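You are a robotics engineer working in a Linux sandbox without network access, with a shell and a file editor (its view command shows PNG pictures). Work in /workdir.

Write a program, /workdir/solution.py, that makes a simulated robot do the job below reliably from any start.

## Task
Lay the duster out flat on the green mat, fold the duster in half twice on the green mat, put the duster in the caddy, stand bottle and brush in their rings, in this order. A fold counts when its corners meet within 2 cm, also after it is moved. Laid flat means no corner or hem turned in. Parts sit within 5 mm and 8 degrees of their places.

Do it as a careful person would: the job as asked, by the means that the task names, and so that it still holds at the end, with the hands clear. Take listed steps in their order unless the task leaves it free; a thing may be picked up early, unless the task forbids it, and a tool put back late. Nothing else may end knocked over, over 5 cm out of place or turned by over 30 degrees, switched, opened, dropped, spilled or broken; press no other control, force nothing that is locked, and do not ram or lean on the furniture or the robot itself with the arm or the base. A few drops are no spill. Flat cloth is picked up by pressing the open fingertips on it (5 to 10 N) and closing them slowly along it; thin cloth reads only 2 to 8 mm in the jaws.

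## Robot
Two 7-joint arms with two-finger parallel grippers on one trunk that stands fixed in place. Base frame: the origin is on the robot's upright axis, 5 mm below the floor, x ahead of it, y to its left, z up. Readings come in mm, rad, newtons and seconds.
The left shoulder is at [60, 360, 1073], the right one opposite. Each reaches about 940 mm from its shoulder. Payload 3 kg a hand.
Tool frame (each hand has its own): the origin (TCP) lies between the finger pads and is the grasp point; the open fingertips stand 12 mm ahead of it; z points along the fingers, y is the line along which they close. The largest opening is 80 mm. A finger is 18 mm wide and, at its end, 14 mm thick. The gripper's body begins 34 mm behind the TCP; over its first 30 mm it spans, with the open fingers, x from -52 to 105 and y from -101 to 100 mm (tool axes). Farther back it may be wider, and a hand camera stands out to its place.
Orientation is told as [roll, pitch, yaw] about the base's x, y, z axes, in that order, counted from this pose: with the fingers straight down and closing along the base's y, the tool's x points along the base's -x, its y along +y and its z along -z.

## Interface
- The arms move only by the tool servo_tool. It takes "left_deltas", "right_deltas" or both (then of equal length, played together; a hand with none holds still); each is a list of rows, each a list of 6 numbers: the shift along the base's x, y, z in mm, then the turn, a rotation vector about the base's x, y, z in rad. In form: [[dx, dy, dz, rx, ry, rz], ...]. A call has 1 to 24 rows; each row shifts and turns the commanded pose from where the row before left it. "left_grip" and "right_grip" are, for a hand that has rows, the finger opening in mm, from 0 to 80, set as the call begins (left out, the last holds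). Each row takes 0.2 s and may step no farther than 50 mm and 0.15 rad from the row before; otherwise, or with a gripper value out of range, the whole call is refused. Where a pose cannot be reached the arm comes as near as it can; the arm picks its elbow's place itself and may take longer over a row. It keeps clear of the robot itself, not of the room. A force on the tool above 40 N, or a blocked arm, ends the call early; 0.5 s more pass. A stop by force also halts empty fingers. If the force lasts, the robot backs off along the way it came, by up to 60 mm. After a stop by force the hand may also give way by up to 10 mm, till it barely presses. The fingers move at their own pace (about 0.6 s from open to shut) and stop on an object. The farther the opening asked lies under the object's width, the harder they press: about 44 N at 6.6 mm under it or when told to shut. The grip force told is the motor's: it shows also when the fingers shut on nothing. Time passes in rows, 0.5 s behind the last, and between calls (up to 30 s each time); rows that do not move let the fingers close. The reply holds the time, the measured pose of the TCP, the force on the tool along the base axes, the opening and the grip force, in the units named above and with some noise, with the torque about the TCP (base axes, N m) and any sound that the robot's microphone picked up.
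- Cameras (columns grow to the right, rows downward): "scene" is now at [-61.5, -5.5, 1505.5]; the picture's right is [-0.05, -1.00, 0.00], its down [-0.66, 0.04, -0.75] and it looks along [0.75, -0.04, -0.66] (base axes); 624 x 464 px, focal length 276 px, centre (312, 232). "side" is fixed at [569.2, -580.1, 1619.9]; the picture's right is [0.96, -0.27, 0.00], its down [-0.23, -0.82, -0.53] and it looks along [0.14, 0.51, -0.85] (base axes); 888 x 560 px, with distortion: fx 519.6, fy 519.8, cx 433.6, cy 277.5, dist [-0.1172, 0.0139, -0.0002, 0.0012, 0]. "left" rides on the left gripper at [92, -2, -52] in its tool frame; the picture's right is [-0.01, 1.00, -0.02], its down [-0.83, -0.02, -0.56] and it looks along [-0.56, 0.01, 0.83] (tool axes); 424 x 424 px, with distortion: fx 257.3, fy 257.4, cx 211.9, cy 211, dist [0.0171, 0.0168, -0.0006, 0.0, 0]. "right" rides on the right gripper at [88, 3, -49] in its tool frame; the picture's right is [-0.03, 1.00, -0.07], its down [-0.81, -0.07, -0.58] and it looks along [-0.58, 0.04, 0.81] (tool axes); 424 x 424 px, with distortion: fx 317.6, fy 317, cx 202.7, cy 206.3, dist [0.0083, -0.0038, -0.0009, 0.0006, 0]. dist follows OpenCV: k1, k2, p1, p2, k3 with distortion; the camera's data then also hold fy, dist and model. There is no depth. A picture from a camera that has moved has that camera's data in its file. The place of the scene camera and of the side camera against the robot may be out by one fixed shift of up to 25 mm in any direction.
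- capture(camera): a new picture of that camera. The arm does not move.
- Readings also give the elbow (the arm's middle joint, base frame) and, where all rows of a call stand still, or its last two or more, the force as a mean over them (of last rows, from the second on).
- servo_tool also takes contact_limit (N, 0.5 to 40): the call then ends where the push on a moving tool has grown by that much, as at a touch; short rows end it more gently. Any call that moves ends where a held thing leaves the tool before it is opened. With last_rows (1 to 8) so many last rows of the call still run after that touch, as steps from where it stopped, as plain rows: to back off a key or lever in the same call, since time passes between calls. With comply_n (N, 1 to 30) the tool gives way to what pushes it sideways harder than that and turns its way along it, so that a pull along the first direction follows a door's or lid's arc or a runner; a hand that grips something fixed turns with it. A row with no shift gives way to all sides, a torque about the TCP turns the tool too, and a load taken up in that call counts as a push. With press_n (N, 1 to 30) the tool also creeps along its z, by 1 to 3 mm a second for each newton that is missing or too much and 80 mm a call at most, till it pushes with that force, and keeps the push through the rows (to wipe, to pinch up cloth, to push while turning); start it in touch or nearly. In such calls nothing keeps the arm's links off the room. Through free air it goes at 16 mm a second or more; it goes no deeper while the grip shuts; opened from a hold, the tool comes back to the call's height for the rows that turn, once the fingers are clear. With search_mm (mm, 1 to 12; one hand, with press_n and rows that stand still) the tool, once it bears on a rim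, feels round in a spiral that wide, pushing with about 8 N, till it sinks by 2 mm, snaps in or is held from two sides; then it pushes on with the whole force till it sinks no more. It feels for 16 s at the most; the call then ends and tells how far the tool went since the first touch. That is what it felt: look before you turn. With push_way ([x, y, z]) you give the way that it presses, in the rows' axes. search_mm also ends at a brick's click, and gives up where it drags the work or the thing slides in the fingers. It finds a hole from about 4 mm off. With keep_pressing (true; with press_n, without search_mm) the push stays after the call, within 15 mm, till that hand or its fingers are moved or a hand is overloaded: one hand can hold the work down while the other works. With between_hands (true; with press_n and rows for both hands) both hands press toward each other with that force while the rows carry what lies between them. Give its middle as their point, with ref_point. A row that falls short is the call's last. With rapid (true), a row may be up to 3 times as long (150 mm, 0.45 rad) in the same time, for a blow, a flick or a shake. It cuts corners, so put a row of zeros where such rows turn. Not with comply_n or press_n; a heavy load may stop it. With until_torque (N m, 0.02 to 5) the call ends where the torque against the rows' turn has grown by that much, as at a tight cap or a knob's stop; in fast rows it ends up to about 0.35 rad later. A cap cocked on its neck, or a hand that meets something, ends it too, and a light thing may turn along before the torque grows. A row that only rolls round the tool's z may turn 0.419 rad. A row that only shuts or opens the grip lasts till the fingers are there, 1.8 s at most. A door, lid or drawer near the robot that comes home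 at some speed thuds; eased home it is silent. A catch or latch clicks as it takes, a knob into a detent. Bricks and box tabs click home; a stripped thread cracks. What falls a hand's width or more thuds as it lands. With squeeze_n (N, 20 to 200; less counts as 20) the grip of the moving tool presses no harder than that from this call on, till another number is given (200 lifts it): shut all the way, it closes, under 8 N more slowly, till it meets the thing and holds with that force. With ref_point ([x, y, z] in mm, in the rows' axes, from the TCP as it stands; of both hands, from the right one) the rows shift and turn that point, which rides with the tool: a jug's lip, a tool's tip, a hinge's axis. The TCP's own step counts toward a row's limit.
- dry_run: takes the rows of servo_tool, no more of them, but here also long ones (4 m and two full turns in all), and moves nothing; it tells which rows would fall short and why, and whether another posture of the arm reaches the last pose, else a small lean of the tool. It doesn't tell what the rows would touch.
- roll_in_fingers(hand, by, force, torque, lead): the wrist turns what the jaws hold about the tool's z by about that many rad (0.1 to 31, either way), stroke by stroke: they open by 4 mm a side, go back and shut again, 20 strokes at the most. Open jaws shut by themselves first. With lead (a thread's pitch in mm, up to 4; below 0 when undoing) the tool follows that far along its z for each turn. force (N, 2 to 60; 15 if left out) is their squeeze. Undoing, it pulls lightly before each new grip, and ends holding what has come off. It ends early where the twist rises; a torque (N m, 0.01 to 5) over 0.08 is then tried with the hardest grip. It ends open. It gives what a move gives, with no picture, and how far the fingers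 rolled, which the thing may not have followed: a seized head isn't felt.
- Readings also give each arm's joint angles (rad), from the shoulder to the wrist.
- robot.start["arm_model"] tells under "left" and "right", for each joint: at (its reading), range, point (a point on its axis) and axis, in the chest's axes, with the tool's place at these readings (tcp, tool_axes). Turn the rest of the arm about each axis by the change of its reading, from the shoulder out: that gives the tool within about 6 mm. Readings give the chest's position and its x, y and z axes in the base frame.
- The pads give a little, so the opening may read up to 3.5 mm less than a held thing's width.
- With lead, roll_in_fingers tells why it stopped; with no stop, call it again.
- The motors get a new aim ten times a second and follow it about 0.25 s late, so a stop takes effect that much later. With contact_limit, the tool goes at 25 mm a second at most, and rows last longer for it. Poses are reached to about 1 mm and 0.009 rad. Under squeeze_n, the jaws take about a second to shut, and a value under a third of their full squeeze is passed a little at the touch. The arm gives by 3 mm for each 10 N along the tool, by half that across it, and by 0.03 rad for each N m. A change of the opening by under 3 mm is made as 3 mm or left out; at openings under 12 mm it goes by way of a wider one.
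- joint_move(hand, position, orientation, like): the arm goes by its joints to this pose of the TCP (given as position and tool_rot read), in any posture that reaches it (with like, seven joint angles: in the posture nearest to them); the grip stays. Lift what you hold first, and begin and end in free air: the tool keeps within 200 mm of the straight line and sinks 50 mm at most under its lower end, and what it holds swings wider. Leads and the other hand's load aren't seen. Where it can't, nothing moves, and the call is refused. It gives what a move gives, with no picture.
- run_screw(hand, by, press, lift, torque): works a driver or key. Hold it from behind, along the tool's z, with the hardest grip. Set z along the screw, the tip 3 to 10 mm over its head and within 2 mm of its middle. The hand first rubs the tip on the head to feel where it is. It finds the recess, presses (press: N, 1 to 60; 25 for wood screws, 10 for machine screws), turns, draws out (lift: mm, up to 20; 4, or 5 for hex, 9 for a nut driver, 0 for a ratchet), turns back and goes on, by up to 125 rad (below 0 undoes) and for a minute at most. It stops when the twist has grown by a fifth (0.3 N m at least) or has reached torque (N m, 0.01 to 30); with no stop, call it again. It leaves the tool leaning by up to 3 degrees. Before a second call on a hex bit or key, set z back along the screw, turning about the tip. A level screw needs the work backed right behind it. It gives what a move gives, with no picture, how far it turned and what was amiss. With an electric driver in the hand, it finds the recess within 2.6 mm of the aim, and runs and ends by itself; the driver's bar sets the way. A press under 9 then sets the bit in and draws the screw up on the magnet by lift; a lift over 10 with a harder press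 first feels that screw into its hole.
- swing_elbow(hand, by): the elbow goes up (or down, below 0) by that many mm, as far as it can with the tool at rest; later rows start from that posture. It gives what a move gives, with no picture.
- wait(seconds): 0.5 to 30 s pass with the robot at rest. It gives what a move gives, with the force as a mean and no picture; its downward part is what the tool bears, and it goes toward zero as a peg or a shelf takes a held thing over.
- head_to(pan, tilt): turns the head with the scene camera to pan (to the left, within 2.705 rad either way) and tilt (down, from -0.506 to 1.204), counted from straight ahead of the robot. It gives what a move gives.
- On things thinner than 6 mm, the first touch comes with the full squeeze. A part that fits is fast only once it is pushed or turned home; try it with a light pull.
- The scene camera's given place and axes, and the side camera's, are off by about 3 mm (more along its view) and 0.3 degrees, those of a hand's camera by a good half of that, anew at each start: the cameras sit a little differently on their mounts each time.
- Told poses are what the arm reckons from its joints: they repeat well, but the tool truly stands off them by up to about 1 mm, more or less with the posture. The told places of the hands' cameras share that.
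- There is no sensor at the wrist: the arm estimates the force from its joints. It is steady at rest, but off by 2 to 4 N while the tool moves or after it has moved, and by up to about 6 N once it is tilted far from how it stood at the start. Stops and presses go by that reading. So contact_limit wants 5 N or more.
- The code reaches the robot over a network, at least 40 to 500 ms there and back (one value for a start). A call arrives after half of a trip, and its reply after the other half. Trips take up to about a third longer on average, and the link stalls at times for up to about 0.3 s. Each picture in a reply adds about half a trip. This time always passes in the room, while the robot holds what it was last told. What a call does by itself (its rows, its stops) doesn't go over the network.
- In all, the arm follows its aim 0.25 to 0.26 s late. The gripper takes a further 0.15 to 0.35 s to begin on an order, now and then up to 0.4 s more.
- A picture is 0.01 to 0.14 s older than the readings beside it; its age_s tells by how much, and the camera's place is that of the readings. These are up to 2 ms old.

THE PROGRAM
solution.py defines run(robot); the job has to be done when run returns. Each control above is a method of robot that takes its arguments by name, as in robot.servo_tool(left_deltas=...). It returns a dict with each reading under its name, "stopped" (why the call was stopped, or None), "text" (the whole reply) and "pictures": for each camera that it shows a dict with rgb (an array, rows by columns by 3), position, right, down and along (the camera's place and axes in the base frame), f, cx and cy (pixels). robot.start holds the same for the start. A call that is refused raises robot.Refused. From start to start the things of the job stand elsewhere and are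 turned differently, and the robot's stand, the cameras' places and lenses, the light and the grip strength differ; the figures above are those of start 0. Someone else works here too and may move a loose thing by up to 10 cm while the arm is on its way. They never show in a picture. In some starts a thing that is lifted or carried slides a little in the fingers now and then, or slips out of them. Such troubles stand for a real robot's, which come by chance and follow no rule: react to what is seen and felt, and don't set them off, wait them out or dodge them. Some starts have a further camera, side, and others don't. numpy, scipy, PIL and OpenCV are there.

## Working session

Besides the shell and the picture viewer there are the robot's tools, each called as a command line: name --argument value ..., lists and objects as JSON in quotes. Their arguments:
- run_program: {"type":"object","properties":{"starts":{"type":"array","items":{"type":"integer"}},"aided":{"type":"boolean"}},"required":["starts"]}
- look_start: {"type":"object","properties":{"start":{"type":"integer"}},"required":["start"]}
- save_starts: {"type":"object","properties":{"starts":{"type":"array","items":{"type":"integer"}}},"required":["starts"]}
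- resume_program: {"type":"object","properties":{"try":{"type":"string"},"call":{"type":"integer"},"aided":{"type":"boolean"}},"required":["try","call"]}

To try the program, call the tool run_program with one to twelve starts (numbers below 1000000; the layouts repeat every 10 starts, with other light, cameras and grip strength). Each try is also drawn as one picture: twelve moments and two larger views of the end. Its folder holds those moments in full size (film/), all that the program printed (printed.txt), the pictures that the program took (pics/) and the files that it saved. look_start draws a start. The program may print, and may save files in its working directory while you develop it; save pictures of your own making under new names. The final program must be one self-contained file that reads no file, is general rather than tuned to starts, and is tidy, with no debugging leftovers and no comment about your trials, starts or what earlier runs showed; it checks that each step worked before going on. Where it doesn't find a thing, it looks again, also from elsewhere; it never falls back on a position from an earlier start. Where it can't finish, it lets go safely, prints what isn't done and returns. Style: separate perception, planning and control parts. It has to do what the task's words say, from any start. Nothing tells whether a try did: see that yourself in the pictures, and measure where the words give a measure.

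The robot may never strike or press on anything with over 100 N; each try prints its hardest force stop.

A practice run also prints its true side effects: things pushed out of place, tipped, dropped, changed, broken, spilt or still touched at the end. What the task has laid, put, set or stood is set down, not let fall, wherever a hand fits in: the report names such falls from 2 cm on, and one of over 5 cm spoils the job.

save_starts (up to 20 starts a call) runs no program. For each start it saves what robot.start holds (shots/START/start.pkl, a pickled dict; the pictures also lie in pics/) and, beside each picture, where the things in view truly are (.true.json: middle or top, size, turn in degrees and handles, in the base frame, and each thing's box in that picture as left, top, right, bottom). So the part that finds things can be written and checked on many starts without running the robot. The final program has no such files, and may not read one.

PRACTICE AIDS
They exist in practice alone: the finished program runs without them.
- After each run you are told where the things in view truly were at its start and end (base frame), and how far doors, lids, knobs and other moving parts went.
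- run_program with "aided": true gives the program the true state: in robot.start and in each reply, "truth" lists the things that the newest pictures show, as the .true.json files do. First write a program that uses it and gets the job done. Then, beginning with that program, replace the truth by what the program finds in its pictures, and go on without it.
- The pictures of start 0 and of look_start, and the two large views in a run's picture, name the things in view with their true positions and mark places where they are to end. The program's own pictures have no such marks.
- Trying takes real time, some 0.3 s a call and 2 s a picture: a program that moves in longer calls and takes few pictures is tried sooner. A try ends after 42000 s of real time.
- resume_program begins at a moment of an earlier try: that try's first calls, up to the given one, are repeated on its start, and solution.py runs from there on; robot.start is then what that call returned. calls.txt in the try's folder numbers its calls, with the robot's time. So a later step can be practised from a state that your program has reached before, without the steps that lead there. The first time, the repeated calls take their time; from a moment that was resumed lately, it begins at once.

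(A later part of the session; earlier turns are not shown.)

```bash
cd /workdir && sed -n 1,290p src/p5_job.py
```

```text
# ----------------------------------------------------------------------------------------------------------------
# The job
# ----------------------------------------------------------------------------------------------------------------

SHEET_INSET = 35.0
STRIP_INSET = 58.0
SLANTS = ((0.0, 0.0), (0.0, 0.35), (-0.35, 0.0), (0.0, -0.35))
BASE_FRAME = Frame((0.0, 0.0, USUAL_TABLE_HEIGHT), 0.0)


class Job:
    """The steps of the task, each of which looks, acts and checks."""

    def __init__(self, robot):
        self.rig = Rig(robot, BASE_FRAME)
        self.planner = Planner(self.rig.arms(), 0.0)
        self.table = self.caddy = self.duster = self.quad = None
        self.resting, self.spots, self.tints = set(), {}, {}
        self.survey_slants = cycle(((0.25, -0.3), (0.1, -0.45), (0.4, -0.15)))

    # Getting about

    def approach(self, plan, grip=WIDE_OPEN, alone=True, stage=0):
        """Takes a hand to that stage of its plan."""
        rig, hand, goal, posture = self.rig, plan.hand, plan.poses[stage], plan.postures[stage]
        for other in HANDS:
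            if alone and other != hand:
                self.park(other)
        self.resting.discard(hand)
        way = self.planner.transit(hand, rig.angles(hand), goal, posture)
        if rig.glide({hand: way}, step=49, swing=0.149, grip=grip):
            raise Setback(f"the {hand} hand was held up on its way")
        if not rig.arrived(hand, goal) or np.abs(rig.angles(hand) - posture).max() > 1.2:
            log("posture", hand, rig.angles(hand), posture, rig.pose(hand).point - goal.point, "other arm" in rig.reading["text"])  #D
            rig.rise([hand], max(0.0, 260 - rig.pose(hand).point[2]))
            rig.take_posture(hand, raised(goal, max(0.0, 260 - goal.point[2])), posture)
            rig.move({hand: [goal]})

    def park(self, hand):
        if hand not in self.resting:
            self.approach(self.planner.rest(hand), alone=False)
            self.resting.add(hand)

    def view(self, hand, target, half, slant=(0.0, 0.0), height=0.0):
        self.approach(self.planner.lookout(hand, self.rig.camera(hand), at(target, height), half, slant))
        return self.rig.look(hand)

    def scan(self, name, colour, centre, half, height, least_area):
        """Roughly where the head camera sees the thing of that colour."""
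        for hand in HANDS:
            self.park(hand)
        for pan, tilt in ((0.0, 0.75), (0.5, 0.75), (-0.5, 0.75), (0.0, 0.45)):
            self.rig.turn_head(pan, tilt)
            spot = spot_patch(self.rig.look("scene"), colour, centre, np.array(half), height, least_area)
            if spot is not None:
                return spot
        raise Setback(f"the {name} was not found")

    def let_go(self):
        """Sets down whatever the hands hold, opens them and lifts them clear."""
        rig = self.rig
        for hand in sorted(set(HANDS) - self.resting):
            with suppress(Setback):
                if rig.holds(hand):
                    goal = rig.pose(hand)
                    while goal.point[2] > 34 and self.planner.clearance(goal, rig.opening(hand)) > 10:
                        goal = raised(goal, -4)
                    rig.lower(hand, goal)
                rig.pause([hand], 3, grip=min(WIDE_OPEN, rig.opening(hand) + 36))
                rig.rise([hand], np.clip(200 - rig.pose(hand).point[2], 30, 90), step=12)

    def persist(self, step, tries):
        """Tries the step until it works."""
        for remaining in reversed(range(tries)):
            try:
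                return step()
            except Setback as setback:
                log("SETBACK", setback)  #D
                self.let_go()
                if not remaining:
                    raise setback

    # Survey

    def survey(self):
        """Finds the mat, which gives the work frame, and the table's edge."""
        rig = self.rig
        self.settle(BASE_FRAME, 0.0)
        near = self.scan("mat", "green", (750, 0), (400, 900), 0.0, 30000)
        views = [self.view("right", near - (20, 0), 290, (0.0, slant)) for slant in next(self.survey_slants)]
        rig.whites["right"] = views[0].white
        height = mat_height(views, near)
        frame, half = self.mat_frame(views, near, height)
        self.settle(frame, -half[0] - 30)
        frame, half = self.mat_frame(views, np.zeros(2), self.feel_mat())
        edges = [find_table_edge(View(view.picture, frame, view.white), half) for view in views]
        edges = [edge for edge in edges if edge is not None]
        if not edges or np.ptp(edges) > 14:
            raise Setback("the table's edge was not found")
        self.settle(frame, np.mean(edges))
        self.table = Table(np.mean(edges), half)
        log("table", edges, half)  #D

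    def mat_frame(self, views, near, height):
        """The frame in the middle of the mat, and the mat's half sizes."""
        frame = self.rig.frame
        found = find_mat([View(view.picture, frame, view.white) for view in views], near, height)
        if found is None:
            raise Setback("the mat was not found")
        mat, half = found
        return Frame(frame.to_base(at(mat.centre, height)), frame.yaw + mat.yaw), half

    def feel_mat(self):
        """The mat's height, by touch."""
        plan = self.planner.choose("right", self.planner.strokes("right", [np.array([-110, 20])], [0], [(0, 0)]))
        self.approach(plan, grip=36)
        self.rig.press_down({"right": raised(plan.poses[1], -30)}, 62, 5)
        height = self.rig.pose("right").point[2] - FINGERTIP
        log("touch", height)  #D
        self.rig.rise(["right"], 90)
        return height

    def settle(self, frame, edge):
        self.rig.use_frame(frame)
        self.planner = Planner(self.rig.arms(), edge)

    def locate_caddy(self):
        near = self.scan("caddy", "yellow", (0, 300), (210, 500), 20.0, 20000)
        for slant in SLANTS:
            view = self.view("left", near, 230, slant)
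            self.rig.whites["left"] = view.white
            caddy = find_caddy(view, near, self.caddy)
            if caddy:
                log("caddy", caddy.centre, caddy.yaw)  #D
                self.caddy = caddy
                return self.planner.note_caddy(caddy)
        raise Setback("the caddy was not found")

    def around_caddy(self):
        offsets = ((20, 190), (0, 0), (120, 330), (-80, 330), (260, 120), (0, -250), (20, 500), (260, -120))
        return list(self.caddy.centre + offsets)

    def locate_parts(self):
        """Looks all around the caddy for the parts that have not been seen yet."""
        for near in self.around_caddy():
            missing = [part for part in PARTS if part not in self.spots]
            if not missing:
                return
            with suppress(Setback):
                view = self.view("left", near, 250)
                for part in missing:
                    spot = find_part(view, part, near, 220.0, self.caddy)
                    if spot is not None:
                        self.tints[part] = part_tint(view, part, spot)
                        self.note_part(part, spot)

    def see_part(self, part):
        """How the part stands or lies now. Looks where it was last, then all around the caddy."""
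        self.locate_parts()
        places = [self.spots[part]] + self.around_caddy() if part in self.spots else []
        for _ in range(12):
            if not places:
                break
            near, views = places.pop(0), []
            for slant in (0.5, 0.0, -0.5):
                with suppress(Setback):
                    views.append(self.view("left", near, 190, (0.0, slant), 50.0))
            stance = find_stance(views, part, self.tints[part], near, 260.0) if views else None
            log("  TRUE part", near, true_part(part), true_tilt(part), stance and stance.foot + stance.axis * part.profile[-1][0] / 2 - true_part(part))  #D
            if stance:
                self.spots[part] = (stance.foot + part.grips[0][0] / 2 * stance.axis)[:2]
                if length(self.spots[part] - near) < 70:
                    return stance
                places.insert(0, self.spots[part])
        raise Failure(f"the {part.name} was not found")

    def note_part(self, part, spot):
        self.spots[part] = spot
        self.planner.note_part(part, spot)

    def lane(self):
        """The y along which the duster is folded: on the mat and clear of the caddy."""
        caddy_side = rectangle(self.caddy, CADDY_HALF)[:, 1].min()
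        return min(DUSTER_SIDE / 2 + 16 - self.table.mat_half[1], caddy_side - DUSTER_SIDE / 2 - 25)

    # The duster

    def locate_duster(self):
        self.duster = self.scan("duster", "red", (0, -50), (200, 430), 15.0, 6000)

    def see_duster(self, half, height, slants=((0.0, 0.0),)):
        """The duster's outline, from a look that is aimed at its middle."""
        for extra in SLANTS:
            aim = self.duster
            views = [self.view("right", aim, half, np.add(slant, extra)) for slant in slants]
            outline = find_duster(views, self.table, aim, half + 60.0, height)
            if caddy_strayed(views[0], self.caddy):
                self.locate_caddy()
            if outline is None:
                self.locate_duster()
                continue
            self.duster = middle(outline)
            if length(self.duster - aim) < 75:
                return outline
        raise Setback("the duster was not found")

    def see_quad(self, half, ply, yaw=0.0):
        self.quad = Quad(self.see_duster(half, ply.height), yaw)
        quad = self.quad; log("quad", quad.centre, round(quad.yaw, 2), quad.sides.round(), quad.bluntness.round(), round(quad.raggedness), round(area(quad.outline) / DUSTER_SIDE ** 2, 2))  #D
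        return self.quad

    def check_fold(self, half, ply, size):
        """Makes sure that the cloth on the mat has about that size."""
        self.duster = np.array([-90.0, self.lane()])
        sides = self.see_quad(half, ply).sides
        if np.abs(sides.reshape(2, 2).mean(axis=0) - size).max() > 30:
            raise Failure("the fold came out crooked")

    def stroke(self, plans, opening, above, force, step):
        rig = self.rig
        for plan in plans:
            self.approach(plan, grip=opening, alone=plan is plans[0])
        rig.press_down({plan.hand: plan.poses[1] for plan in plans}, above, force)
        paths = {plan.hand: [raised(pose, rig.pose(plan.hand).point[2] - plan.poses[1].point[2])
                             for pose in plan.poses[2:]] for plan in plans}
        rig.glide(paths, step=step, swing=0.1, press_n=force, push_way=DOWN)
        rig.rise(paths, 80)

    def tug(self, plan):
        log("tug", plan.hand, plan.poses[1].point[:2].round(), plan.poses[-1].point[:2].round(), round(np.arccos(-plan.poses[-1].axes[2, 2]), 1))  #D
        self.stroke([plan], 0.0, 14, 7, 12)

    def pluck(self, plan):
        """Lifts the cloth close to a corner, so that a tuck under it falls open."""
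        rig, hand = self.rig, plan.hand
        self.approach(plan, grip=56)
        rig.press_down({hand: plan.poses[1]}, 14, 7)
        rig.pause([hand], 6, grip=0, press_n=7, push_way=DOWN)
        log("pluck", plan.poses[1].point, rig.opening(hand), plan.poses[1].axes[2])  #D
        rig.glide({hand: [raised(plan.poses[1], 95)]}, step=12)
        log("up", rig.opening(hand)); tell("up")  #D
        rig.glide({hand: [raised(plan.poses[2], 16)]}, step=12)
        rig.pause([hand], 2, grip=40)
        rig.rise([hand], 70)

    def slide_pack(self, start, goal):
        self.stroke([self.planner.shift_pack(start, goal)], WIDE_OPEN, 30, 5, 8)
        self.duster = goal.centre

    def draw_out(self):
        """Draws the heap on to the mat by the corner that sticks out towards it."""
        self.locate_duster()
        outline = self.see_duster(170, LAYER, ((0.0, 0.0), (0.0, 0.9)))
        tip = max(find_tips(outline), key=lambda tip: tip.point[1] - 0.2 * tip.point[0] - 30 * tip.angle)
        tip = tip._replace(inward=unit(tip.inward + 0.6 * unit(self.duster - tip.point)))
        tip = hook_tip(self, tip)  #D
        goal = np.array([100.0, self.lane() + DUSTER_SIDE / 2 + 15])
        self.tug(self.planner.tug(tip, goal, unit((-0.6, -1)), [TIP_INSET]))
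        self.duster = np.array([30.0, self.lane() - 30])

    def spread(self):
        """Tugs at the corners until the duster lies flat, and slides it on to the mat."""
        leeway, tugs = -3.0, 0
        for count in range(36):
            quad = self.see_quad(250, SHEET)
            if lies_flat(quad, self.table, min(0.03 + 0.002 * count, 0.07)):
                if (np.abs(quad.corners) - self.table.mat_half).max() < leeway:
                    rec("flat", corners=quad.corners)  #D
                    return
                leeway, tugs = leeway + 4, 0
                with suppress(Setback):
                    pair = self.planner.shift_sheet(quad, Place(np.array([-6.0, self.lane()]), 0.0))
                    log("tug sheet")  #D
                    self.stroke(pair.plans, 0.0, 10, 6, 8)
                    continue
            corners = four_tips(quad.outline)
            corners = np.where(length(corners - quad.corners)[:, None] < 20, quad.corners, corners)
            targets = rectangle(self.planner.spread_place(self.lane()), DUSTER_SIDE / 2)
            tugs += 1
            if tugs % 7:
                self.tug(self.planner.next_tug(corners, targets))
            else:
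                missing = shortfalls(corners, targets).sum(axis=1) + 2 * quad.bluntness
                self.pluck(self.planner.pluck(corner_tip(corners, missing.argmax())))
        raise Setback("the duster does not come flat")

    def scoop(self, plans, ply):
        """Takes the overhanging hem into the jaws."""
        rig, hands = self.rig, [plan.hand for plan in plans]
        for plan in plans:
```

```bash
cd /workdir && sed -n 290,550p src/p5_job.py
```

```text
        for plan in plans:
            self.approach(plan, alone=plan is plans[0])
        rig.move({plan.hand: plan.poses[1:SCOOP_POSES - 1] for plan in plans}, step=20)
        rig.move({plan.hand: [plan.poses[SCOOP_POSES - 1]] for plan in plans}, step=10)
        rig.pause(hands, 2, grip=0)
        log("scooped", [(rig.opening(hand), rig.pose(hand).point, (rig.pose(hand).axes[1] * 10).round()) for hand in hands])  #D
        peek(self, hands); rec(f"scoop{ply.height / LAYER:.0f}", hands=hands)  #D
        if min(map(rig.opening, hands)) < ply.thickness:
            rig.pause(hands, 3, grip=WIDE_OPEN)
            rig.move({plan.hand: plan.poses[SCOOP_POSES - 2::-1] for plan in plans}, step=12)
            raise Setback("the jaws missed the hem")

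    def lay_hem(self, plans, shifts, ply, stage):
        """Takes the hem along the rest of its arc, shifted, and lets it go."""
        rig, hands = self.rig, [plan.hand for plan in plans]
        rig.move({plan.hand: [shifted(pose, at(shift)) for pose in plan.poses[stage:]]
                  for plan, shift in zip(plans, shifts)}, step=12)
        log("release", np.round(shifts).tolist(), [(rig.opening(p.hand), rig.pose(p.hand).point - p.poses[-1].point) for p in plans])  #D
        peek(self, hands); rec(f"release{ply.height / LAYER:.0f}", hands=hands)  #D
        rig.pause(hands, 2, grip=ply.release)
        rig.rise(hands, 70, step=12)

    def tauten(self, plans):
        """Draws the held hem taut, and returns the plans with the hands that far apart."""
        rig = self.rig
        rig.glide({hand: [shifted(rig.aims[hand], 14 * SIDE[hand] * LEFT)] for hand in HANDS}, step=1.5, contact_limit=5)
        gain = np.mean([SIDE[plan.hand] * (rig.aims[plan.hand].point - plan.poses[0].point)[1] for plan in plans]) - 2.5
        return [plan._replace(poses=[shifted(pose, gain * SIDE[plan.hand] * LEFT) for pose in plan.poses])
                for plan in plans]

    def haul_to_edge(self, grips):
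        """Draws the flat duster's near hem over the table's edge, squarely and far enough at each hand's y."""
        edge = self.table.edge
        goals = np.array([(edge - SHEET.overhang, grips[hand] + SIDE[hand] * SHEET_INSET) for hand in HANDS])
        corners = self.see_quad(250, SHEET).corners[[0, 3]]
        for _ in range(3):
            self.stroke(self.planner.haul(corners, goals).plans, 0.0, 10, 6, 12)
            self.duster = np.array([edge + 75, goals[:, 1].mean()])
            quad = self.see_quad(220, SHEET)
            hems = [near_hem(quad.outline, grips[hand]) for hand in HANDS]
            corners = np.c_[hems, quad.corners[[0, 3], 1]]
            log("hems", np.subtract(hems, edge), (corners - goals)[:, 1]); _G["hems"] = np.subtract(hems, edge)[::-1]  #D
            if (np.abs(corners - goals) < (5, 12)).all():
                return

    def fold_once(self):
        """Both hands take the near hem over to the far one."""
        lane = self.lane()
        grips = {hand: lane + SIDE[hand] * (DUSTER_SIDE / 2 - SHEET_INSET) for hand in HANDS}
        plans = self.planner.fold_sheet(grips, DUSTER_SIDE / 2 + 8 - self.table.mat_half[0]).plans
        self.haul_to_edge(grips)
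        self.scoop(plans, SHEET)
        plans = self.tauten(plans)
        self.rig.move({plan.hand: plan.poses[SCOOP_POSES:-1] for plan in plans}, step=18)
        misses = []
        for plan in plans:
            expected = plan.poses[-2].point[0] - SHEET.path[-2][0], lane + SIDE[plan.hand] * DUSTER_SIDE / 2
            misses.append(self.corner_miss(plan.hand, np.array(expected), SHEET))
        rec("miss1", misses=misses, hems=_G["hems"])  #D
        aside = np.mean(misses, axis=0)[1] - 7
        self.lay_hem(plans, [(1.3 * miss[0], aside) for miss in misses], SHEET, -1)
        self.check_fold(190, STRIP, (DUSTER_SIDE / 2, DUSTER_SIDE))
        rec("fold1", corners=self.quad.corners)  #D

    def corner_miss(self, hand, expected, ply):
        """How far from the expected place the hand's camera sees the far corner on its side. Zero if it is hidden."""
        corner = find_corner(self.rig.look(hand), self.table, expected, (1.0, SIDE[hand]), ply.height)
        log("corner", hand, expected, corner)  #D
        return np.zeros(2) if corner is None else corner - expected

    def bring_to_edge(self, angle, ply):
        """Turns the folded cloth to that angle and slides it over the edge. Returns it as it then lies."""
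        quad = self.quad
        shape = spin(quad.corners - quad.centre, angle - quad.yaw)
        goal = np.array([self.table.edge - ply.overhang + np.ptp(shape[:, 0]) / 2, self.lane()])
        on_mat, centre = shape[:, 0] > -40, quad.centre
        for _ in range(4):
            self.slide_pack(Place(centre, quad.yaw), Place(goal, angle + 0.05 * (angle - quad.yaw)))
            quad = self.see_quad(shape[:, 0].max() + 55, ply, angle)
            centre = (quad.corners - shape)[on_mat].mean(axis=0)
            log("at edge", centre - goal, round(quad.yaw - angle, 3), quad.corners.round().tolist())  #D
            if abs(centre[0] - goal[0]) < 5 and abs(quad.yaw - angle) < 0.05:
                break
        rec(f"edge{ply.height / LAYER:.0f}", err=centre - goal, yaw=quad.yaw - angle, corners=quad.corners)  #D
        if abs(centre[0] - goal[0]) > 14:
            raise Setback("the folded duster does not slide to the table's edge")
        return quad

    def fold_twice(self):
        """The right hand takes the near end of the strip over to the far one, which the left hand watches."""
        quad = self.bring_to_edge(np.pi / 2, STRIP)
        y = quad.corners[1, 1] - STRIP_INSET
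        drift = 0.5 * (y - quad.centre[1])
        far = np.array([DUSTER_SIDE / 2 + 7 - self.table.mat_half[0], y + drift])
        plan = self.planner.choose("right", self.planner.folds(y, far, STRIP), STRIP.release)
        expected = far + (0, STRIP_INSET)
        watch = self.planner.watch("left", self.rig.camera("left"), expected, plan)
        self.scoop([plan], STRIP)
        self.rig.move({plan.hand: plan.poses[SCOOP_POSES:-3]}, step=18)
        self.approach(watch, alone=False)
        miss = self.corner_miss("left", expected, STRIP)
        rec("miss2", misses=[miss])  #D
        self.lay_hem([plan], [miss * (1.15, 1.0)], STRIP, -3)
        self.check_fold(130, STACK, DUSTER_SIDE / 2)
        rec("fold2", corners=self.quad.corners)  #D

    def stow(self):
        """Carries the stack by its loose corners and lays it in the caddy's bay."""
        rig = self.rig
        y = self.bring_to_edge(0.75 * np.pi, STACK).corners[1, 1]
        self.locate_caddy()
        self.locate_parts()
        bay = Place(self.caddy.bay, wrap(self.caddy.yaw, np.pi / 2))
        plan = best_plan(lambda hand: self.planner.stow(hand, y, bay), HANDS)
        hand, over = plan.hand, SCOOP_POSES + len(HOIST)
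        log("stow", hand, plan.score, y, bay)  #D
        self.scoop([plan], STACK)
        log("head sees", fit_caddy(rig.look("scene"), self.caddy.centre))  #D
        rig.move({hand: plan.poses[SCOOP_POSES:over + 1]}, step=20, swing=0.1)
        log("head sees", fit_caddy(rig.look("scene"), self.caddy.centre)); peek(self, [hand])  #D
        rig.move({hand: plan.poses[over + 1:]}, step=11)
        peek(self, [hand]); rec("release4", hands=[hand])  #D
        rig.pause([hand], 3, grip=STACK.release)
        rig.rise([hand], 80, step=12)
        self.check_bay()

    def check_bay(self):
        bay, yaw = self.caddy.bay, self.caddy.yaw
        for slant in SLANTS:
            view = self.view("left", bay, 170, slant)
            outline = find_duster([view], self.table, bay, 170.0, STACK.height + CADDY_FLOOR)
            if outline is not None: quad = Quad(outline, wrap(yaw, np.pi / 2)); log("in bay", spin(quad.centre - bay, -yaw), np.abs(spin(outline - bay, -yaw)).max(), quad.sides.round(), true_bay()); rec("bay", off=true_bay(), yaw=wrap(quad.yaw - yaw, np.pi / 2))  #D
            if outline is not None and np.abs(spin(middle(outline) - bay, -yaw)).max() < 32:
                return
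        raise Failure("the duster does not lie in the bay")

    # Bottle and brush

    def grip_part(self, hand, part, width):
        self.rig.pause([hand], 2, grip=0)
        log("gripped", self.rig.opening(hand))  #D
        if abs(self.rig.opening(hand) - width) > 8:
            raise Setback(f"the fingers missed the {part.name}")

    def carry_part(self, hand, part, poses):
        """Takes the part along the poses, and keeps in mind where it was last held."""
        try:
            self.rig.move({hand: poses}, step=20, swing=0.1)
        finally:
            self.note_part(part, self.rig.pose(hand).point[:2])
        if self.rig.opening(hand) < 15:
            raise Setback(f"the {part.name} slipped out of the fingers")

    def leave_part(self, hand, clear):
        self.rig.pause([hand], 2, grip=min(WIDE_OPEN, self.rig.opening(hand) + 32))
        self.rig.move({hand: [clear]}, step=15)

    def set_upright(self, part, stance, grips):
        """Picks the part up from where it has fallen, with the first of the grips that fits, and stands it aside."""
        planner = self.planner.with_things(**{part.name: []})
        for grip, hand in product(grips, HANDS):
            with suppress(Setback):
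                plan = planner.set_upright(hand, part, stance, grip)
                break
        else:
            raise Setback(f"no hand can get at the fallen {part.name}")
        log("upright", hand, grip, plan.score, plan.poses[1].axes[:, 2], plan.poses[-2].axes[2], plan.poses[-2].point)  #D
        self.approach(plan, grip=grip[1] + FALLEN_PLAY)
        self.rig.glide({hand: [plan.poses[1]]}, step=4, contact_limit=9)
        log("short by", self.rig.pose(hand).point - plan.poses[1].point)  #D
        self.grip_part(hand, part, grip[1])
        self.carry_part(hand, part, plan.poses[2:-2])
        self.rig.look(hand); log("held", true_part(part) - plan.poses[-3].point, true_tilt(part))  #D
        self.rig.lower(hand, raised(plan.poses[-2], -8))
        self.leave_part(hand, plan.poses[-1])

    def take_part(self, part, ring):
        """Goes to the part, follows it if it is not where it was seen, and grips it. Returns the plan to the ring."""
        rig, planner = self.rig, self.planner.with_things(**{part.name: []})
        for _ in range(3):
            plan = best_plan(lambda hand: planner.stand(hand, part, self.spots[part], ring), HANDS, 2.4)
            log("stand", part.name, plan.hand, round(plan.score, 2), plan.poses[-1].axes[:, 2], plan.poses[-1].axes[2, 1])  #D
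            self.approach(plan)
            spot = find_part(rig.look(plan.hand), part, self.spots[part], 40.0)
            log("sighted", self.spots[part], spot, true_part(part))  #D
            if spot is None:
                break
            miss = at(spot - self.spots[part])
            self.note_part(part, spot)
            if length(miss) < 12:
                plan.poses[:3] = [shifted(pose, miss) for pose in plan.poses[:3]]
                rig.move({plan.hand: plan.poses[:2]}, step=15, grip=PART_OPENING)
                self.grip_part(plan.hand, part, part.grips[0][1])
                return plan
        raise Setback(f"the {part.name} is not where it was seen")

    def put_in_ring(self, part, ring):
        """Carries the standing part to its ring and stands it there, or else puts it back."""
        rig = self.rig
        hand, poses, _, _ = self.take_part(part, ring)
        self.carry_part(hand, part, poses[2:-3])
        seen, clarity = find_ring(Chart(rig.look(hand), ring, 60.0, RING_HEIGHT, cell=0.5), ring)
        log("ring", ring, seen, round(clarity, 2), rig.opening(hand), true_ring(ring), true_part(part) - rig.pose(hand).point, true_tilt(part))  #D
        over, seat, clear = (shifted(pose, at(seen.centre - ring)) for pose in poses[-3:])
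        if clarity > 0.18:
            self.carry_part(hand, part, [over])
            if rig.lower(hand, seat) < 16 or not rig.holds(hand):
                log("seated", rig.pose(hand).point - seat.point, rig.opening(hand))  #D
                return self.leave_part(hand, clear)
            self.carry_part(hand, part, [over])
        self.carry_part(hand, part, poses[-4:1:-1])
        rig.lower(hand, poses[1])
        self.leave_part(hand, poses[0])
        raise Setback(f"the {part.name} did not go into its ring")

    def stand_part(self, part):
        """Looks at the part and does what is needed next, until it is seen standing in its ring."""
        for count in range(12):
            self.locate_caddy()
            ring = self.caddy.rings[PARTS.index(part)].centre
            stance = self.see_part(part)
            self.note_part(part, self.spots[part])
            standing = stance.axis[2] > 0.95 and stance.foot[2] < 16
            if standing and length(self.spots[part] - ring) < 14:
                return self.note_part(part, ring)
            try:
                if standing and (np.abs(spin(self.spots[part] - self.caddy.centre, -self.caddy.yaw)) > CADDY_HALF).any():
                    self.put_in_ring(part, ring)
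                else:
                    self.set_upright(part, stance, np.roll(part.grips, count // 3, axis=0))
            except Setback:
                log("SETBACK", traceback.format_exc().splitlines()[-1])  #D
                self.let_go()
        raise Failure(f"the {part.name} could not be got into its ring")


def run(robot):
    job = Job(robot)
    tasks = [
        ("lay the duster out flat", [job.survey, job.locate_caddy, job.draw_out, job.spread], 3),
        ("fold it twice", [job.fold_once, job.fold_twice], 3),
        ("put it in the caddy", [job.stow], 3),
    ] + [(f"stand the {part.name} in its ring", [partial(job.stand_part, part)], 3) for part in PARTS]
    try:
        while tasks:
            _, steps, tries = tasks[0]
            for step in steps:
                job.persist(step, tries)
            tasks.pop(0)
            if hook_task(job, len(tasks)): return  #D
    except Failure as failure:
        print(f"Not done, as {failure}: {', '.join(name for name, _, _ in tasks)}.")
        log("FAILURE", failure)  #D
    finally:
        job.let_go()
        for hand in HANDS:
            with suppress(Setback):
                job.park(hand)
```

```bash
cd /workdir && cat src/p2_perception.py
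```

```text
# ----------------------------------------------------------------------------------------------------------------
# Perception
# ----------------------------------------------------------------------------------------------------------------

def table_white(rgb):
    """The colour that the pale table top has in this picture."""
    pixels = cv2.blur(np.float32(rgb), (5, 5)).reshape(-1, 3)
    pixels = pixels[pixels.max(axis=1) <= max(248, pixels.max(axis=1).min())]
    paleness = pixels.min(axis=1)
    return np.median(pixels[paleness >= np.percentile(paleness, 75)], axis=0) + 4


def colours(rgb, white):
    """Redness, yellowness and light, as log ratios against the table top."""
    red, green, blue = np.log((rgb + 4) / white).transpose(2, 0, 1)
    return red - green, green - blue, (red + green) / 2


class View:
    """A picture with its camera. Blockers are point clouds whose hulls hide the scene."""

    def __init__(self, picture, frame, white, blockers=()):
        self.picture, self.white = picture, white
        self.eye = frame.from_base(picture["position"])
        self.axes = frame.axes.T @ np.c_[picture["right"], picture["down"], picture["along"]]
        self.rgb = cv2.GaussianBlur(np.float32(picture["rgb"]), (0, 0), 0.6)
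        self.free = np.ones(self.rgb.shape[:2], np.uint8)
        for points in blockers:
            cv2.fillConvexPoly(self.free, cv2.convexHull(np.int32(self.pixels(points))), 0)

    def pixels(self, points):
        picture = self.picture
        local = (points - self.eye) @ self.axes
        depth = np.maximum(local[..., 2], 1.0)
        x, y = local[..., 0] / depth, local[..., 1] / depth
        k1, k2, p1, p2, k3 = picture.get("dist", np.zeros(5))
        r2 = np.minimum(x * x + y * y, 3.0)
        scale = 1 + r2 * (k1 + r2 * (k2 + r2 * k3))
        column = x * scale + 2 * p1 * x * y + p2 * (r2 + 2 * x * x)
        row = y * scale + 2 * p2 * x * y + p1 * (r2 + 2 * y * y)
        return np.stack([picture["f"] * column + picture["cx"],
                         picture.get("fy", picture["f"]) * row + picture["cy"]], axis=-1).clip(-5000, 5000)


class Chart:
    """A view redrawn on a level plane. Rows run along x."""

    def __init__(self, view, centre, half, height, cell=1.0):
        self.view, self.height, self.cell = view, height, cell
        self.corner = np.asarray(centre, float)[:2] - half
        xs, ys = (np.arange(0, 2 * h, cell) for h in np.broadcast_to(half, 2))
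        self.grid = self.corner + np.stack(np.meshgrid(xs, ys, indexing="ij"), axis=-1)
        pixels = np.float32(view.pixels(np.dstack([self.grid, np.full(self.grid.shape[:2], height)])))
        self.seen = cv2.remap(view.free, pixels, None, cv2.INTER_NEAREST) > 0
        rgb = cv2.remap(view.rgb, pixels, None, cv2.INTER_LINEAR, borderMode=cv2.BORDER_REPLICATE)
        self.rgb = rgb  #D
        self.redness, self.yellowness, self.light = colours(rgb, view.white)

    def mask(self, colour):
        red, yellow = self.redness, self.yellowness
        return self.seen & {
            "green": (red < -0.16) & (yellow > 0.3 * red - 0.03),
            "yellow": (yellow > 0.36) & (yellow > 1.8 * red) & (red > -0.16),
            "red": (red > 0.2) & (yellow < 0.55 * red + 0.05),
            "blue": (red < -0.25) & (yellow < -0.15),
            "wood": (red > 0.05) & (yellow > 0.03) & (red + yellow > 0.2) & (yellow < 0.8),
        }[colour]

    def morph(self, mask, operation, radius):
        size = 2 * max(1, round(radius / self.cell)) + 1
        disc = cv2.getStructuringElement(cv2.MORPH_ELLIPSE, (size, size))
        return cv2.morphologyEx(np.uint8(mask), operation, disc) > 0

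    def outlines(self, mask, least_area):
        """Outer borders of the mask's patches, the largest first."""
        contours = cv2.findContours(np.uint8(mask), cv2.RETR_EXTERNAL, cv2.CHAIN_APPROX_NONE)[0]
        borders = [self.corner + self.cell * contour[:, 0, ::-1] for contour in contours]
        return sorted((border for border in borders if area(border) >= least_area), key=area, reverse=True)

    def inside(self, polygon):
        cells = np.int32(np.round((polygon - self.corner) / self.cell))[:, ::-1]
        return cv2.fillPoly(np.zeros(self.seen.shape, np.uint8), [np.ascontiguousarray(cells)], 1) > 0

    def sample(self, layer, points):
        return map_coordinates(np.float32(layer), np.moveaxis((points - self.corner) / self.cell, -1, 0), order=1)

    def in_sight(self, points):
        """Which of the points lie clear of the picture's border and of the fingers."""
        return self.sample(self.morph(np.pad(self.seen[1:-1, 1:-1], 1), cv2.MORPH_ERODE, 3), points) > 0.5

    def scale(self, height):
        """How much larger than life the chart draws what lies at that height."""
        return (self.view.eye[2] - self.height) / (self.view.eye[2] - height)

    def drawn(self, points, height):
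        """Where the chart draws points that lie at that height."""
        return self.view.eye[:2] + (points - self.view.eye[:2]) * self.scale(height)


def area(polygon):
    return cv2.contourArea(np.float32(polygon))


def bounding_box(points):
    """The tightest rectangle: its place, turned by 45 degrees at most, and its half sizes."""
    (x, y), _, degrees = cv2.minAreaRect(np.float32(points))
    yaw = wrap(np.radians(degrees), np.pi / 2)
    return Place(np.array([x, y]), yaw), np.ptp(spin(points, -yaw), axis=0) / 2


def rectangle(place, half):
    return place.centre + spin(np.array([[-1, 1], [1, 1], [1, -1], [-1, -1]]) * half, place.yaw)


def spot_patch(view, colour, centre, half, height, least_area):
    """The middle of the largest patch of that colour, or None."""
    chart = Chart(view, centre, half, height, cell=3.0)
    borders = chart.outlines(chart.morph(chart.mask(colour), cv2.MORPH_CLOSE, 6), least_area)
    return bounding_box(borders[0])[0].centre if borders else None


def mat_height(views, centre):
    """The height at which two views draw the mat alike."""
    def mismatch(height, layer, cell):
        first, second = (Chart(view, centre, 240.0, height, cell) for view in views)
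        mat = first.morph(first.mask("green") | second.mask("green"), cv2.MORPH_DILATE, 4)
        shared = mat & first.seen & second.seen
        if shared.sum() < 200:
            return np.inf
        difference = (getattr(first, layer) - getattr(second, layer))[shared]
        return np.abs(difference - np.median(difference)).mean()

    rough = min(np.arange(-120.0, 121.0, 6.0), key=lambda height: mismatch(height, "redness", 4.0))
    return min(rough + np.arange(-8.0, 8.1, 0.5), key=lambda height: mismatch(height, "light", 2.0))


def find_mat(views, centre, height):
    """The mat's place and half sizes, or None."""
    charts = [Chart(view, centre, 340.0, height) for view in views]
    green = np.any([chart.mask("green") for chart in charts], axis=0)
    green = charts[0].morph(charts[0].morph(green, cv2.MORPH_CLOSE, 3), cv2.MORPH_OPEN, 3)
    borders = charts[0].outlines(green, 50000)
    return bounding_box(borders[0]) if borders else None


def find_table_edge(view, mat_half):
    """The x of the table's near edge, which runs along the mat's, or None."""
    chart = Chart(view, (-mat_half[0] - 66, 0), np.array([60.0, mat_half[1]]), 0.0, cell=0.5)
    steps = sum(np.abs(layer[4:] - layer[:-4]) for layer in (chart.light, chart.redness, chart.yellowness))
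    profile = np.median(steps * (chart.seen[4:] & chart.seen[:-4]), axis=1)
    profile -= np.median(profile)
    if profile.max() < 0.02:
        return None
    row = np.flatnonzero(profile > 0.6 * profile.max())[-1]
    rows = np.arange(max(0, row - 8), row + 1)
    return np.average(chart.grid[rows + 2, 0, 0], weights=profile[rows].clip(0) ** 2)


def find_ring(chart, near):
    """The bright circular rim close to that point, and how clearly it shows."""
    spokes = towards(np.linspace(0, 2 * np.pi, 40, endpoint=False)).T
    radii = np.arange(20.0, 38.1, 0.5)
    for reach, step in ((10.0, 1.0), (1.0, 0.25)):
        centres = near + box_points(*[np.arange(-reach, reach + 0.01, step)] * 2, [0])[:, :2]
        light = chart.sample(chart.light, centres[:, None, None] + radii[:, None, None] * spokes)
        ridge = (2 * light[:, 7:-7] - light[:, :-14] - light[:, 14:]).clip(-0.4, 0.4).mean(axis=2)
        best, size = np.unravel_index(ridge.argmax(), ridge.shape)
        near = centres[best]
    return Ring(near, radii[size + 7]), ridge.max()


def fit_caddy(view, near):
    """The place of the caddy's rim, with the yaw along its long side, or None."""
    chart = Chart(view, near, 300.0, CADDY_RIM)
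    borders = chart.outlines(chart.morph(chart.mask("yellow"), cv2.MORPH_CLOSE, 2), 25000)
    if not borders:
        return None
    border = borders[0][chart.in_sight(borders[0])][::2]
    core = chart.outlines(chart.morph(chart.inside(borders[0]), cv2.MORPH_OPEN, 30), 20000)
    if not core or len(border) < 150:
        return None

    def misfit(guess):
        points, eye = (spin(p - guess[:2], -guess[2]) for p in (border, view.eye[:2]))
        rim = np.array([-CADDY_HALF, CADDY_HALF])
        foot = eye + (rim - CADDY_TAPER * np.sign(rim) - eye) * chart.scale(0.0)
        return np.maximum(np.minimum(rim, foot)[0] - points, points - np.maximum(rim, foot)[1]).max(axis=1)

    box = bounding_box(core[0])[0]
    fit = min((least_squares(misfit, [*box.centre, box.yaw + quarter], loss="cauchy", f_scale=2.0,
                             x_scale=[1, 1, 0.01]) for quarter in (0, np.pi / 2)), key=lambda f: f.cost)
    return Place(fit.x[:2], fit.x[2]) if np.mean(np.abs(fit.fun) < 4) > 0.6 else None


def find_caddy(view, near, known=None):
    """The caddy with its bay and its rings, the wider ring first, or None. Its yaw points from bay to rings."""
    place = fit_caddy(view, near)
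    if place is None:
        return None
    centre, yaw = place
    if known:
        change = wrap(yaw - known.yaw, np.pi)
        yaw = known.yaw + change
        rings = [Ring(centre + spin(ring.centre - known.centre, change), ring.radius) for ring in known.rings]
    else:
        tops = Chart(view, centre, 200.0, RING_HEIGHT, cell=0.7)
        ends = {end: [find_ring(tops, centre + spin(RING_OFFSET * (1, side), end)) for side in (-1, 1)]
                for end in (yaw, yaw + np.pi)}
        yaw = max(ends, key=lambda end: sum(clarity for _, clarity in ends[end]))
        rings = sorted((ring for ring, _ in ends[yaw]), key=lambda ring: -ring.radius)
    return Caddy(centre, yaw, centre - BAY_OFFSET * towards(yaw), rings)


def caddy_shadow(chart, caddy, margin):
    """The cells in which the chart draws the caddy."""
    corners = np.vstack([chart.drawn(rectangle(caddy, CADDY_HALF + margin), z) for z in (0.0, RING_HEIGHT)])
    return chart.inside(cv2.convexHull(np.float32(corners))[:, 0])


def caddy_strayed(view, caddy):
    """Whether the view shows some of the caddy beside its known place."""
    chart = Chart(view, caddy.centre, 280.0, CADDY_RIM / 2, cell=2.0)
    stray = chart.mask("yellow") & ~caddy_shadow(chart, caddy, 10) & (chart.light > -1.6)
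    return bool(chart.outlines(chart.morph(stray, cv2.MORPH_OPEN, 4), 1200))


def find_part(view, part, near, reach, caddy=None):
    """Where the part stands on the table within reach of that point and outside the given caddy, or None."""
    heights = np.linspace(*part.coloured[0], 24) - 0.01
    radii = np.interp(heights, *np.transpose(part.profile))
    chart = Chart(view, near, reach + 60.0, heights.mean(), cell=0.7)
    mask = chart.mask(part.colour)
    if caddy is not None:
        chart.seen &= ~caddy_shadow(chart, caddy, 3)
    fits = []
    for border in chart.outlines(chart.morph(mask & chart.seen, cv2.MORPH_OPEN, 3), 1.6 * radii.max() ** 2)[:6]:
        points = border[chart.in_sight(border)]
        if len(points) < 50 or area(border) > 6000:
            continue

        def misfit(centre, points=points):
            slices = chart.drawn(centre, heights[:, None])
            return (length(points[:, None] - slices) - radii * chart.scale(heights)).min(axis=1)

        fit = least_squares(misfit, border.mean(axis=0), loss="cauchy", f_scale=1.0)
        fits.append((np.mean(np.abs(fit.fun) < 1.8), tuple(fit.x)))
    log("part", part.name, [(round(s, 2), np.array(c)) for s, c in fits])  #D
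    return np.array(max(fits)[1]) if fits and max(fits)[0] > 0.6 else None


def part_tint(view, part, spot):
    """The colour of the standing part's head, as yellowness + i redness."""
    chart = Chart(view, spot, 8.0, part.grips[0][0])
    return complex(np.median(chart.yellowness), np.median(chart.redness))


class Likeness:
    """Tells how well a view bears out that a part of that tint has its head at a point and lies along an axis."""

    def __init__(self, view, part, tint):
        redness, yellowness, light = map(np.float32, colours(view.rgb, view.white))
        change = np.log((cv2.blur(yellowness, (3, 3)) + 1j * cv2.blur(redness, (3, 3)) + 1e-6) / tint) - 0.08
        alike = np.exp(-((change.real / 0.3) ** 2 + (change.imag / 0.18) ** 2) / (1 if part.streaked else 4))
        grain = cv2.GaussianBlur(np.abs(light - cv2.medianBlur(light, 5)) * (redness > -0.12), (0, 0), 2.5)
        streaks = (grain / (0.025 + 1.5 * np.median(grain)) - 1).clip(-1, 1)
        self.view = view
        self.cues = np.float32(np.dstack([(3 * alike - 1).clip(-1, 1), streaks]) * view.free[..., None])
        rim = resampled(part.profile, 5.0)
        (heights, radii), (rises, flares) = ((rim[1:] + rim[:-1]) / 2).T, np.diff(rim, axis=0).T
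        spokes = towards((np.arange(12) + 0.5) * np.pi / 6).T
        self.skin = np.array([[at(r * spoke, h - part.grips[0][0]) for spoke in spokes] for h, r in zip(heights, radii)])
        self.normals = np.array([[unit(at(dh * spoke, -dr)) for spoke in spokes] for dh, dr in zip(rises, flares)])
        self.areas = 5.0 * radii * np.pi / 6
        self.coloured, self.streaked = (sum((low <= heights) & (heights <= high + 1) for low, high in spans)
                                        for spans in (part.coloured, part.streaked))

    def read(self, points):
        pixels = np.float32(self.view.pixels(points))
        return cv2.remap(self.cues, pixels.reshape(len(pixels), -1, 2), None, cv2.INTER_LINEAR).reshape(pixels.shape)

    def __call__(self, heads, axes):
        """For each head and axis: the area that agrees less that which does not, and the coloured area in view."""
        sight = unit(self.view.eye - heads)
        aside = unit(np.cross(axes, sight))
        frames = np.stack([np.cross(aside, axes), aside, axes], axis=1)[:, None]
        skin, normals = heads[:, None, None] + self.skin @ frames, self.normals @ frames
        shown = np.einsum("nijk,nk->nij", normals, sight).clip(0) * self.areas[:, None]
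        tinted, streaks = np.einsum("nijc,nij->cni", self.read(skin), shown)
        beside = self.read((skin + 6 * normals)[:, :, [2, 9]])[..., 0].clip(0).sum(axis=(1, 2))
        shown = shown.sum(axis=2)
        agreed = np.where(self.coloured, tinted, 0.7 * self.streaked * streaks - 0.25 * (tinted + shown))
        return agreed.sum(axis=1) - 15 * beside, (shown * self.coloured).sum(axis=1)


def find_stance(views, part, tint, near, reach):
    """How the part stands or lies within reach of that point, on whatever it may be, or None."""
    judges, dice = [Likeness(view, part, tint) for view in views], np.random.default_rng(0)
    steps = np.arange(-reach, reach, 7.0)
    grid = (at(near) + box_points(steps, steps, np.arange(12.0, 190.0, 7.0))).reshape(len(steps), -1, 3)
    tinted = np.array([judge.read(grid)[..., 0] for judge in judges])
    heads = grid[(tinted.sum(axis=0) > 1.2) & (tinted.min(axis=0) > -0.1)]
    if not len(heads):
        return None
    heads, axes = dice.choice(heads, (16, 500)), unit(dice.normal(size=(16, 500, 3)) + 0.4 * UP)
    for spread in 0.8 ** np.arange(14):
        agreed, coloured = np.sum([[judge(*tries) for tries in zip(heads, axes)] for judge in judges], axis=0).swapaxes(0, 1)
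        leaders = np.argsort(-agreed.max(axis=1))[:3 + int(13 * spread)]
        best = leaders, agreed[leaders].argmax(axis=1)
        head, axis, share = heads[best][0], axes[best][0], (agreed / coloured)[best][0]
        jitter = spread * dice.normal(size=(2, len(leaders), 80, 3)) * np.linspace(0, 1, 80)[:, None] ** 0.3
        heads, axes = heads[best][:, None] + 8 * jitter[0], unit(axes[best][:, None] + 0.25 * jitter[1])
    log("stance", part.name, head, axis, round(share, 2))  #D
    return Stance(head - part.grips[0][0] * axis, axis) if share > 0.33 else None


def duster_mask(chart, table):
    """The red checks, and the pale ones between them. Beyond the table, deeper reds belong to other things."""
    red, on_table = chart.mask("red"), chart.grid[..., 0] > table.edge + 5
    if (red & on_table).any():
        depth = chart.redness - chart.light
        foreign = depth > np.percentile(depth[red & on_table], 92) + 0.2
        red &= on_table | ~chart.morph(foreign, cv2.MORPH_DILATE, 2)
    red = chart.morph(red, cv2.MORPH_OPEN, 2) & (chart.grid[..., 0] > table.edge - 60)
    on_mat = (np.abs(chart.grid - chart.drawn(np.zeros(2), 0.0)) < table.mat_half * chart.scale(0.0) - 7).all(axis=2)
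    pale = on_mat & chart.seen & ~chart.mask("green") & ~chart.morph(chart.mask("yellow"), cv2.MORPH_DILATE, 4)
    pale = chart.morph(pale, cv2.MORPH_OPEN, 3) & chart.morph(red, cv2.MORPH_DILATE, 24)
    return chart.morph(red | pale, cv2.MORPH_CLOSE, 15)


def find_duster(views, table, near, half, height):
    """The outline on which all the views agree, a point to each mm, or None."""
    charts = [Chart(view, near, half, height) for view in views]
    masks = [duster_mask(chart, table) for chart in charts]
    agreed = np.all([mask | ~chart.seen for mask, chart in zip(masks, charts)], axis=0) & np.any(masks, axis=0)
    borders = charts[0].outlines(agreed, 6000)
    show(charts, borders[:1])  #D
    return resampled(np.vstack([borders[0][::3], borders[0][:1]]), 1.0) if borders else None


def find_corner(view, table, near, outward, height):
    """The duster's corner that lies close to that point and faces outward, or None."""
    chart = Chart(view, near, 80.0, height, cell=0.5)
    cloth = duster_mask(chart, table) & chart.seen & (length(chart.grid - near) < 45)
    if not cloth.any():
        return None
    points = chart.grid[cloth]
    reach = points @ unit(outward)
    corner = points[reach > reach.max() - 2].mean(axis=0) + 2 * unit(outward)
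    show([chart], [corner + box_points(np.arange(-3, 4), np.arange(-3, 4), [0])[:, :2] / 2], "c")  #D
    return corner if length(corner - near) < 42 and chart.in_sight(corner[None])[0] else None


def middle(outline):
    moments = cv2.moments(np.float32(outline))
    return np.array([moments["m10"], moments["m01"]]) / moments["m00"]


def near_hem(outline, y):
    """The outline's least x around that y."""
    aside = np.abs(outline[:, 1] - y)
    return outline[aside < aside.min() + 14, 0].min()


def find_tips(outline, arm=22):
    """The pointed places of an outline."""
    before, after = (np.roll(outline, shift, axis=0) - outline for shift in (arm, -arm))
    angles = np.arccos(((before * after).sum(axis=1) / (length(before) * length(after))).clip(-1, 1))
    sharpest = np.min([np.roll(angles, shift) for shift in range(-arm, arm + 1)], axis=0)
    tips = [Tip(outline[k], unit(before[k] + after[k]), angles[k])
            for k in np.flatnonzero((angles == sharpest) & (angles < 2.8))]
    return [tip for tip in tips
            if cv2.pointPolygonTest(np.float32(outline), tuple(tip.point + 6 * tip.inward), False) > 0]


def four_tips(outline):
    """The corners of the largest quadrilateral in the outline: near left, far left, far right, near right.

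    A duster that lies askew is taken to be turned anticlockwise.
    """
    hull = cv2.convexHull(np.float32(outline[::2]))[:, 0].astype(float)
    spans = hull - hull[:, None]
    areas = np.einsum("ijx,ikx->ijk", spin(spans, np.pi / 2), spans)
    first, third = np.unravel_index(np.ptp(areas, axis=2).argmax(), areas.shape[:2])
    points = hull[[first, areas[first, third].argmax(), third, areas[first, third].argmin()]]
    return min((np.roll(points, k, axis=0) for k in range(4)), key=lambda corners: abs(square_yaw(corners) - 0.4))


def square_yaw(corners):
    sides = np.roll(corners, -1, axis=0) - corners
    return heading(sum(spin(side, k * np.pi / 2) for k, side in enumerate(sides)))


class Quad:
    """Four straight sides fitted to an outline that is turned by about yaw.

    Before that turn, the corners run near left, far left, far right, near right.
    """

    def __init__(self, outline, yaw=0.0):
        self.outline = outline
        self.corners = spin(rectangle(*bounding_box(spin(outline, -yaw))), yaw)
        for _ in range(2):
            lines = [self.fit_side(start, end) for start, end in zip(self.corners, np.roll(self.corners, -1, axis=0))]
            self.corners = np.array([crossing(lines[k - 1], lines[k]) for k in range(4)])
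        self.sides = length(np.roll(self.corners, -1, axis=0) - self.corners)
        self.centre, self.yaw = self.corners.mean(axis=0), square_yaw(self.corners)
        self.bluntness = cdist(self.corners, outline).min(axis=1)
        self.raggedness = np.abs([off_line(outline, line) for line in lines]).min(axis=0).max()

    def fit_side(self, start, end):
        line = start, unit(end - start)
        share = (self.outline - start) @ line[1] / max(length(end - start), 1.0)
        close = (np.abs(share - 0.5) < 0.4) & (np.abs(off_line(self.outline, line)) < 45)
        return fit_line(self.outline[close]) if close.sum() > 20 else line


def lies_flat(quad, table, slack):
    """Whether the outline is the whole square, but for that share. A pale corner does not show beside the mat."""
    unseen = length((np.abs(quad.corners) - table.mat_half + 7).clip(0))
    diagonals = length(quad.corners[:2] - quad.corners[2:])
    return (min(quad.sides.min() / DUSTER_SIDE, area(quad.outline) / DUSTER_SIDE ** 2) > 1 - slack
            and np.ptp(diagonals) < 28 and (quad.bluntness < (unseen + 7).clip(14, 24)).all() and quad.raggedness < 17)
```

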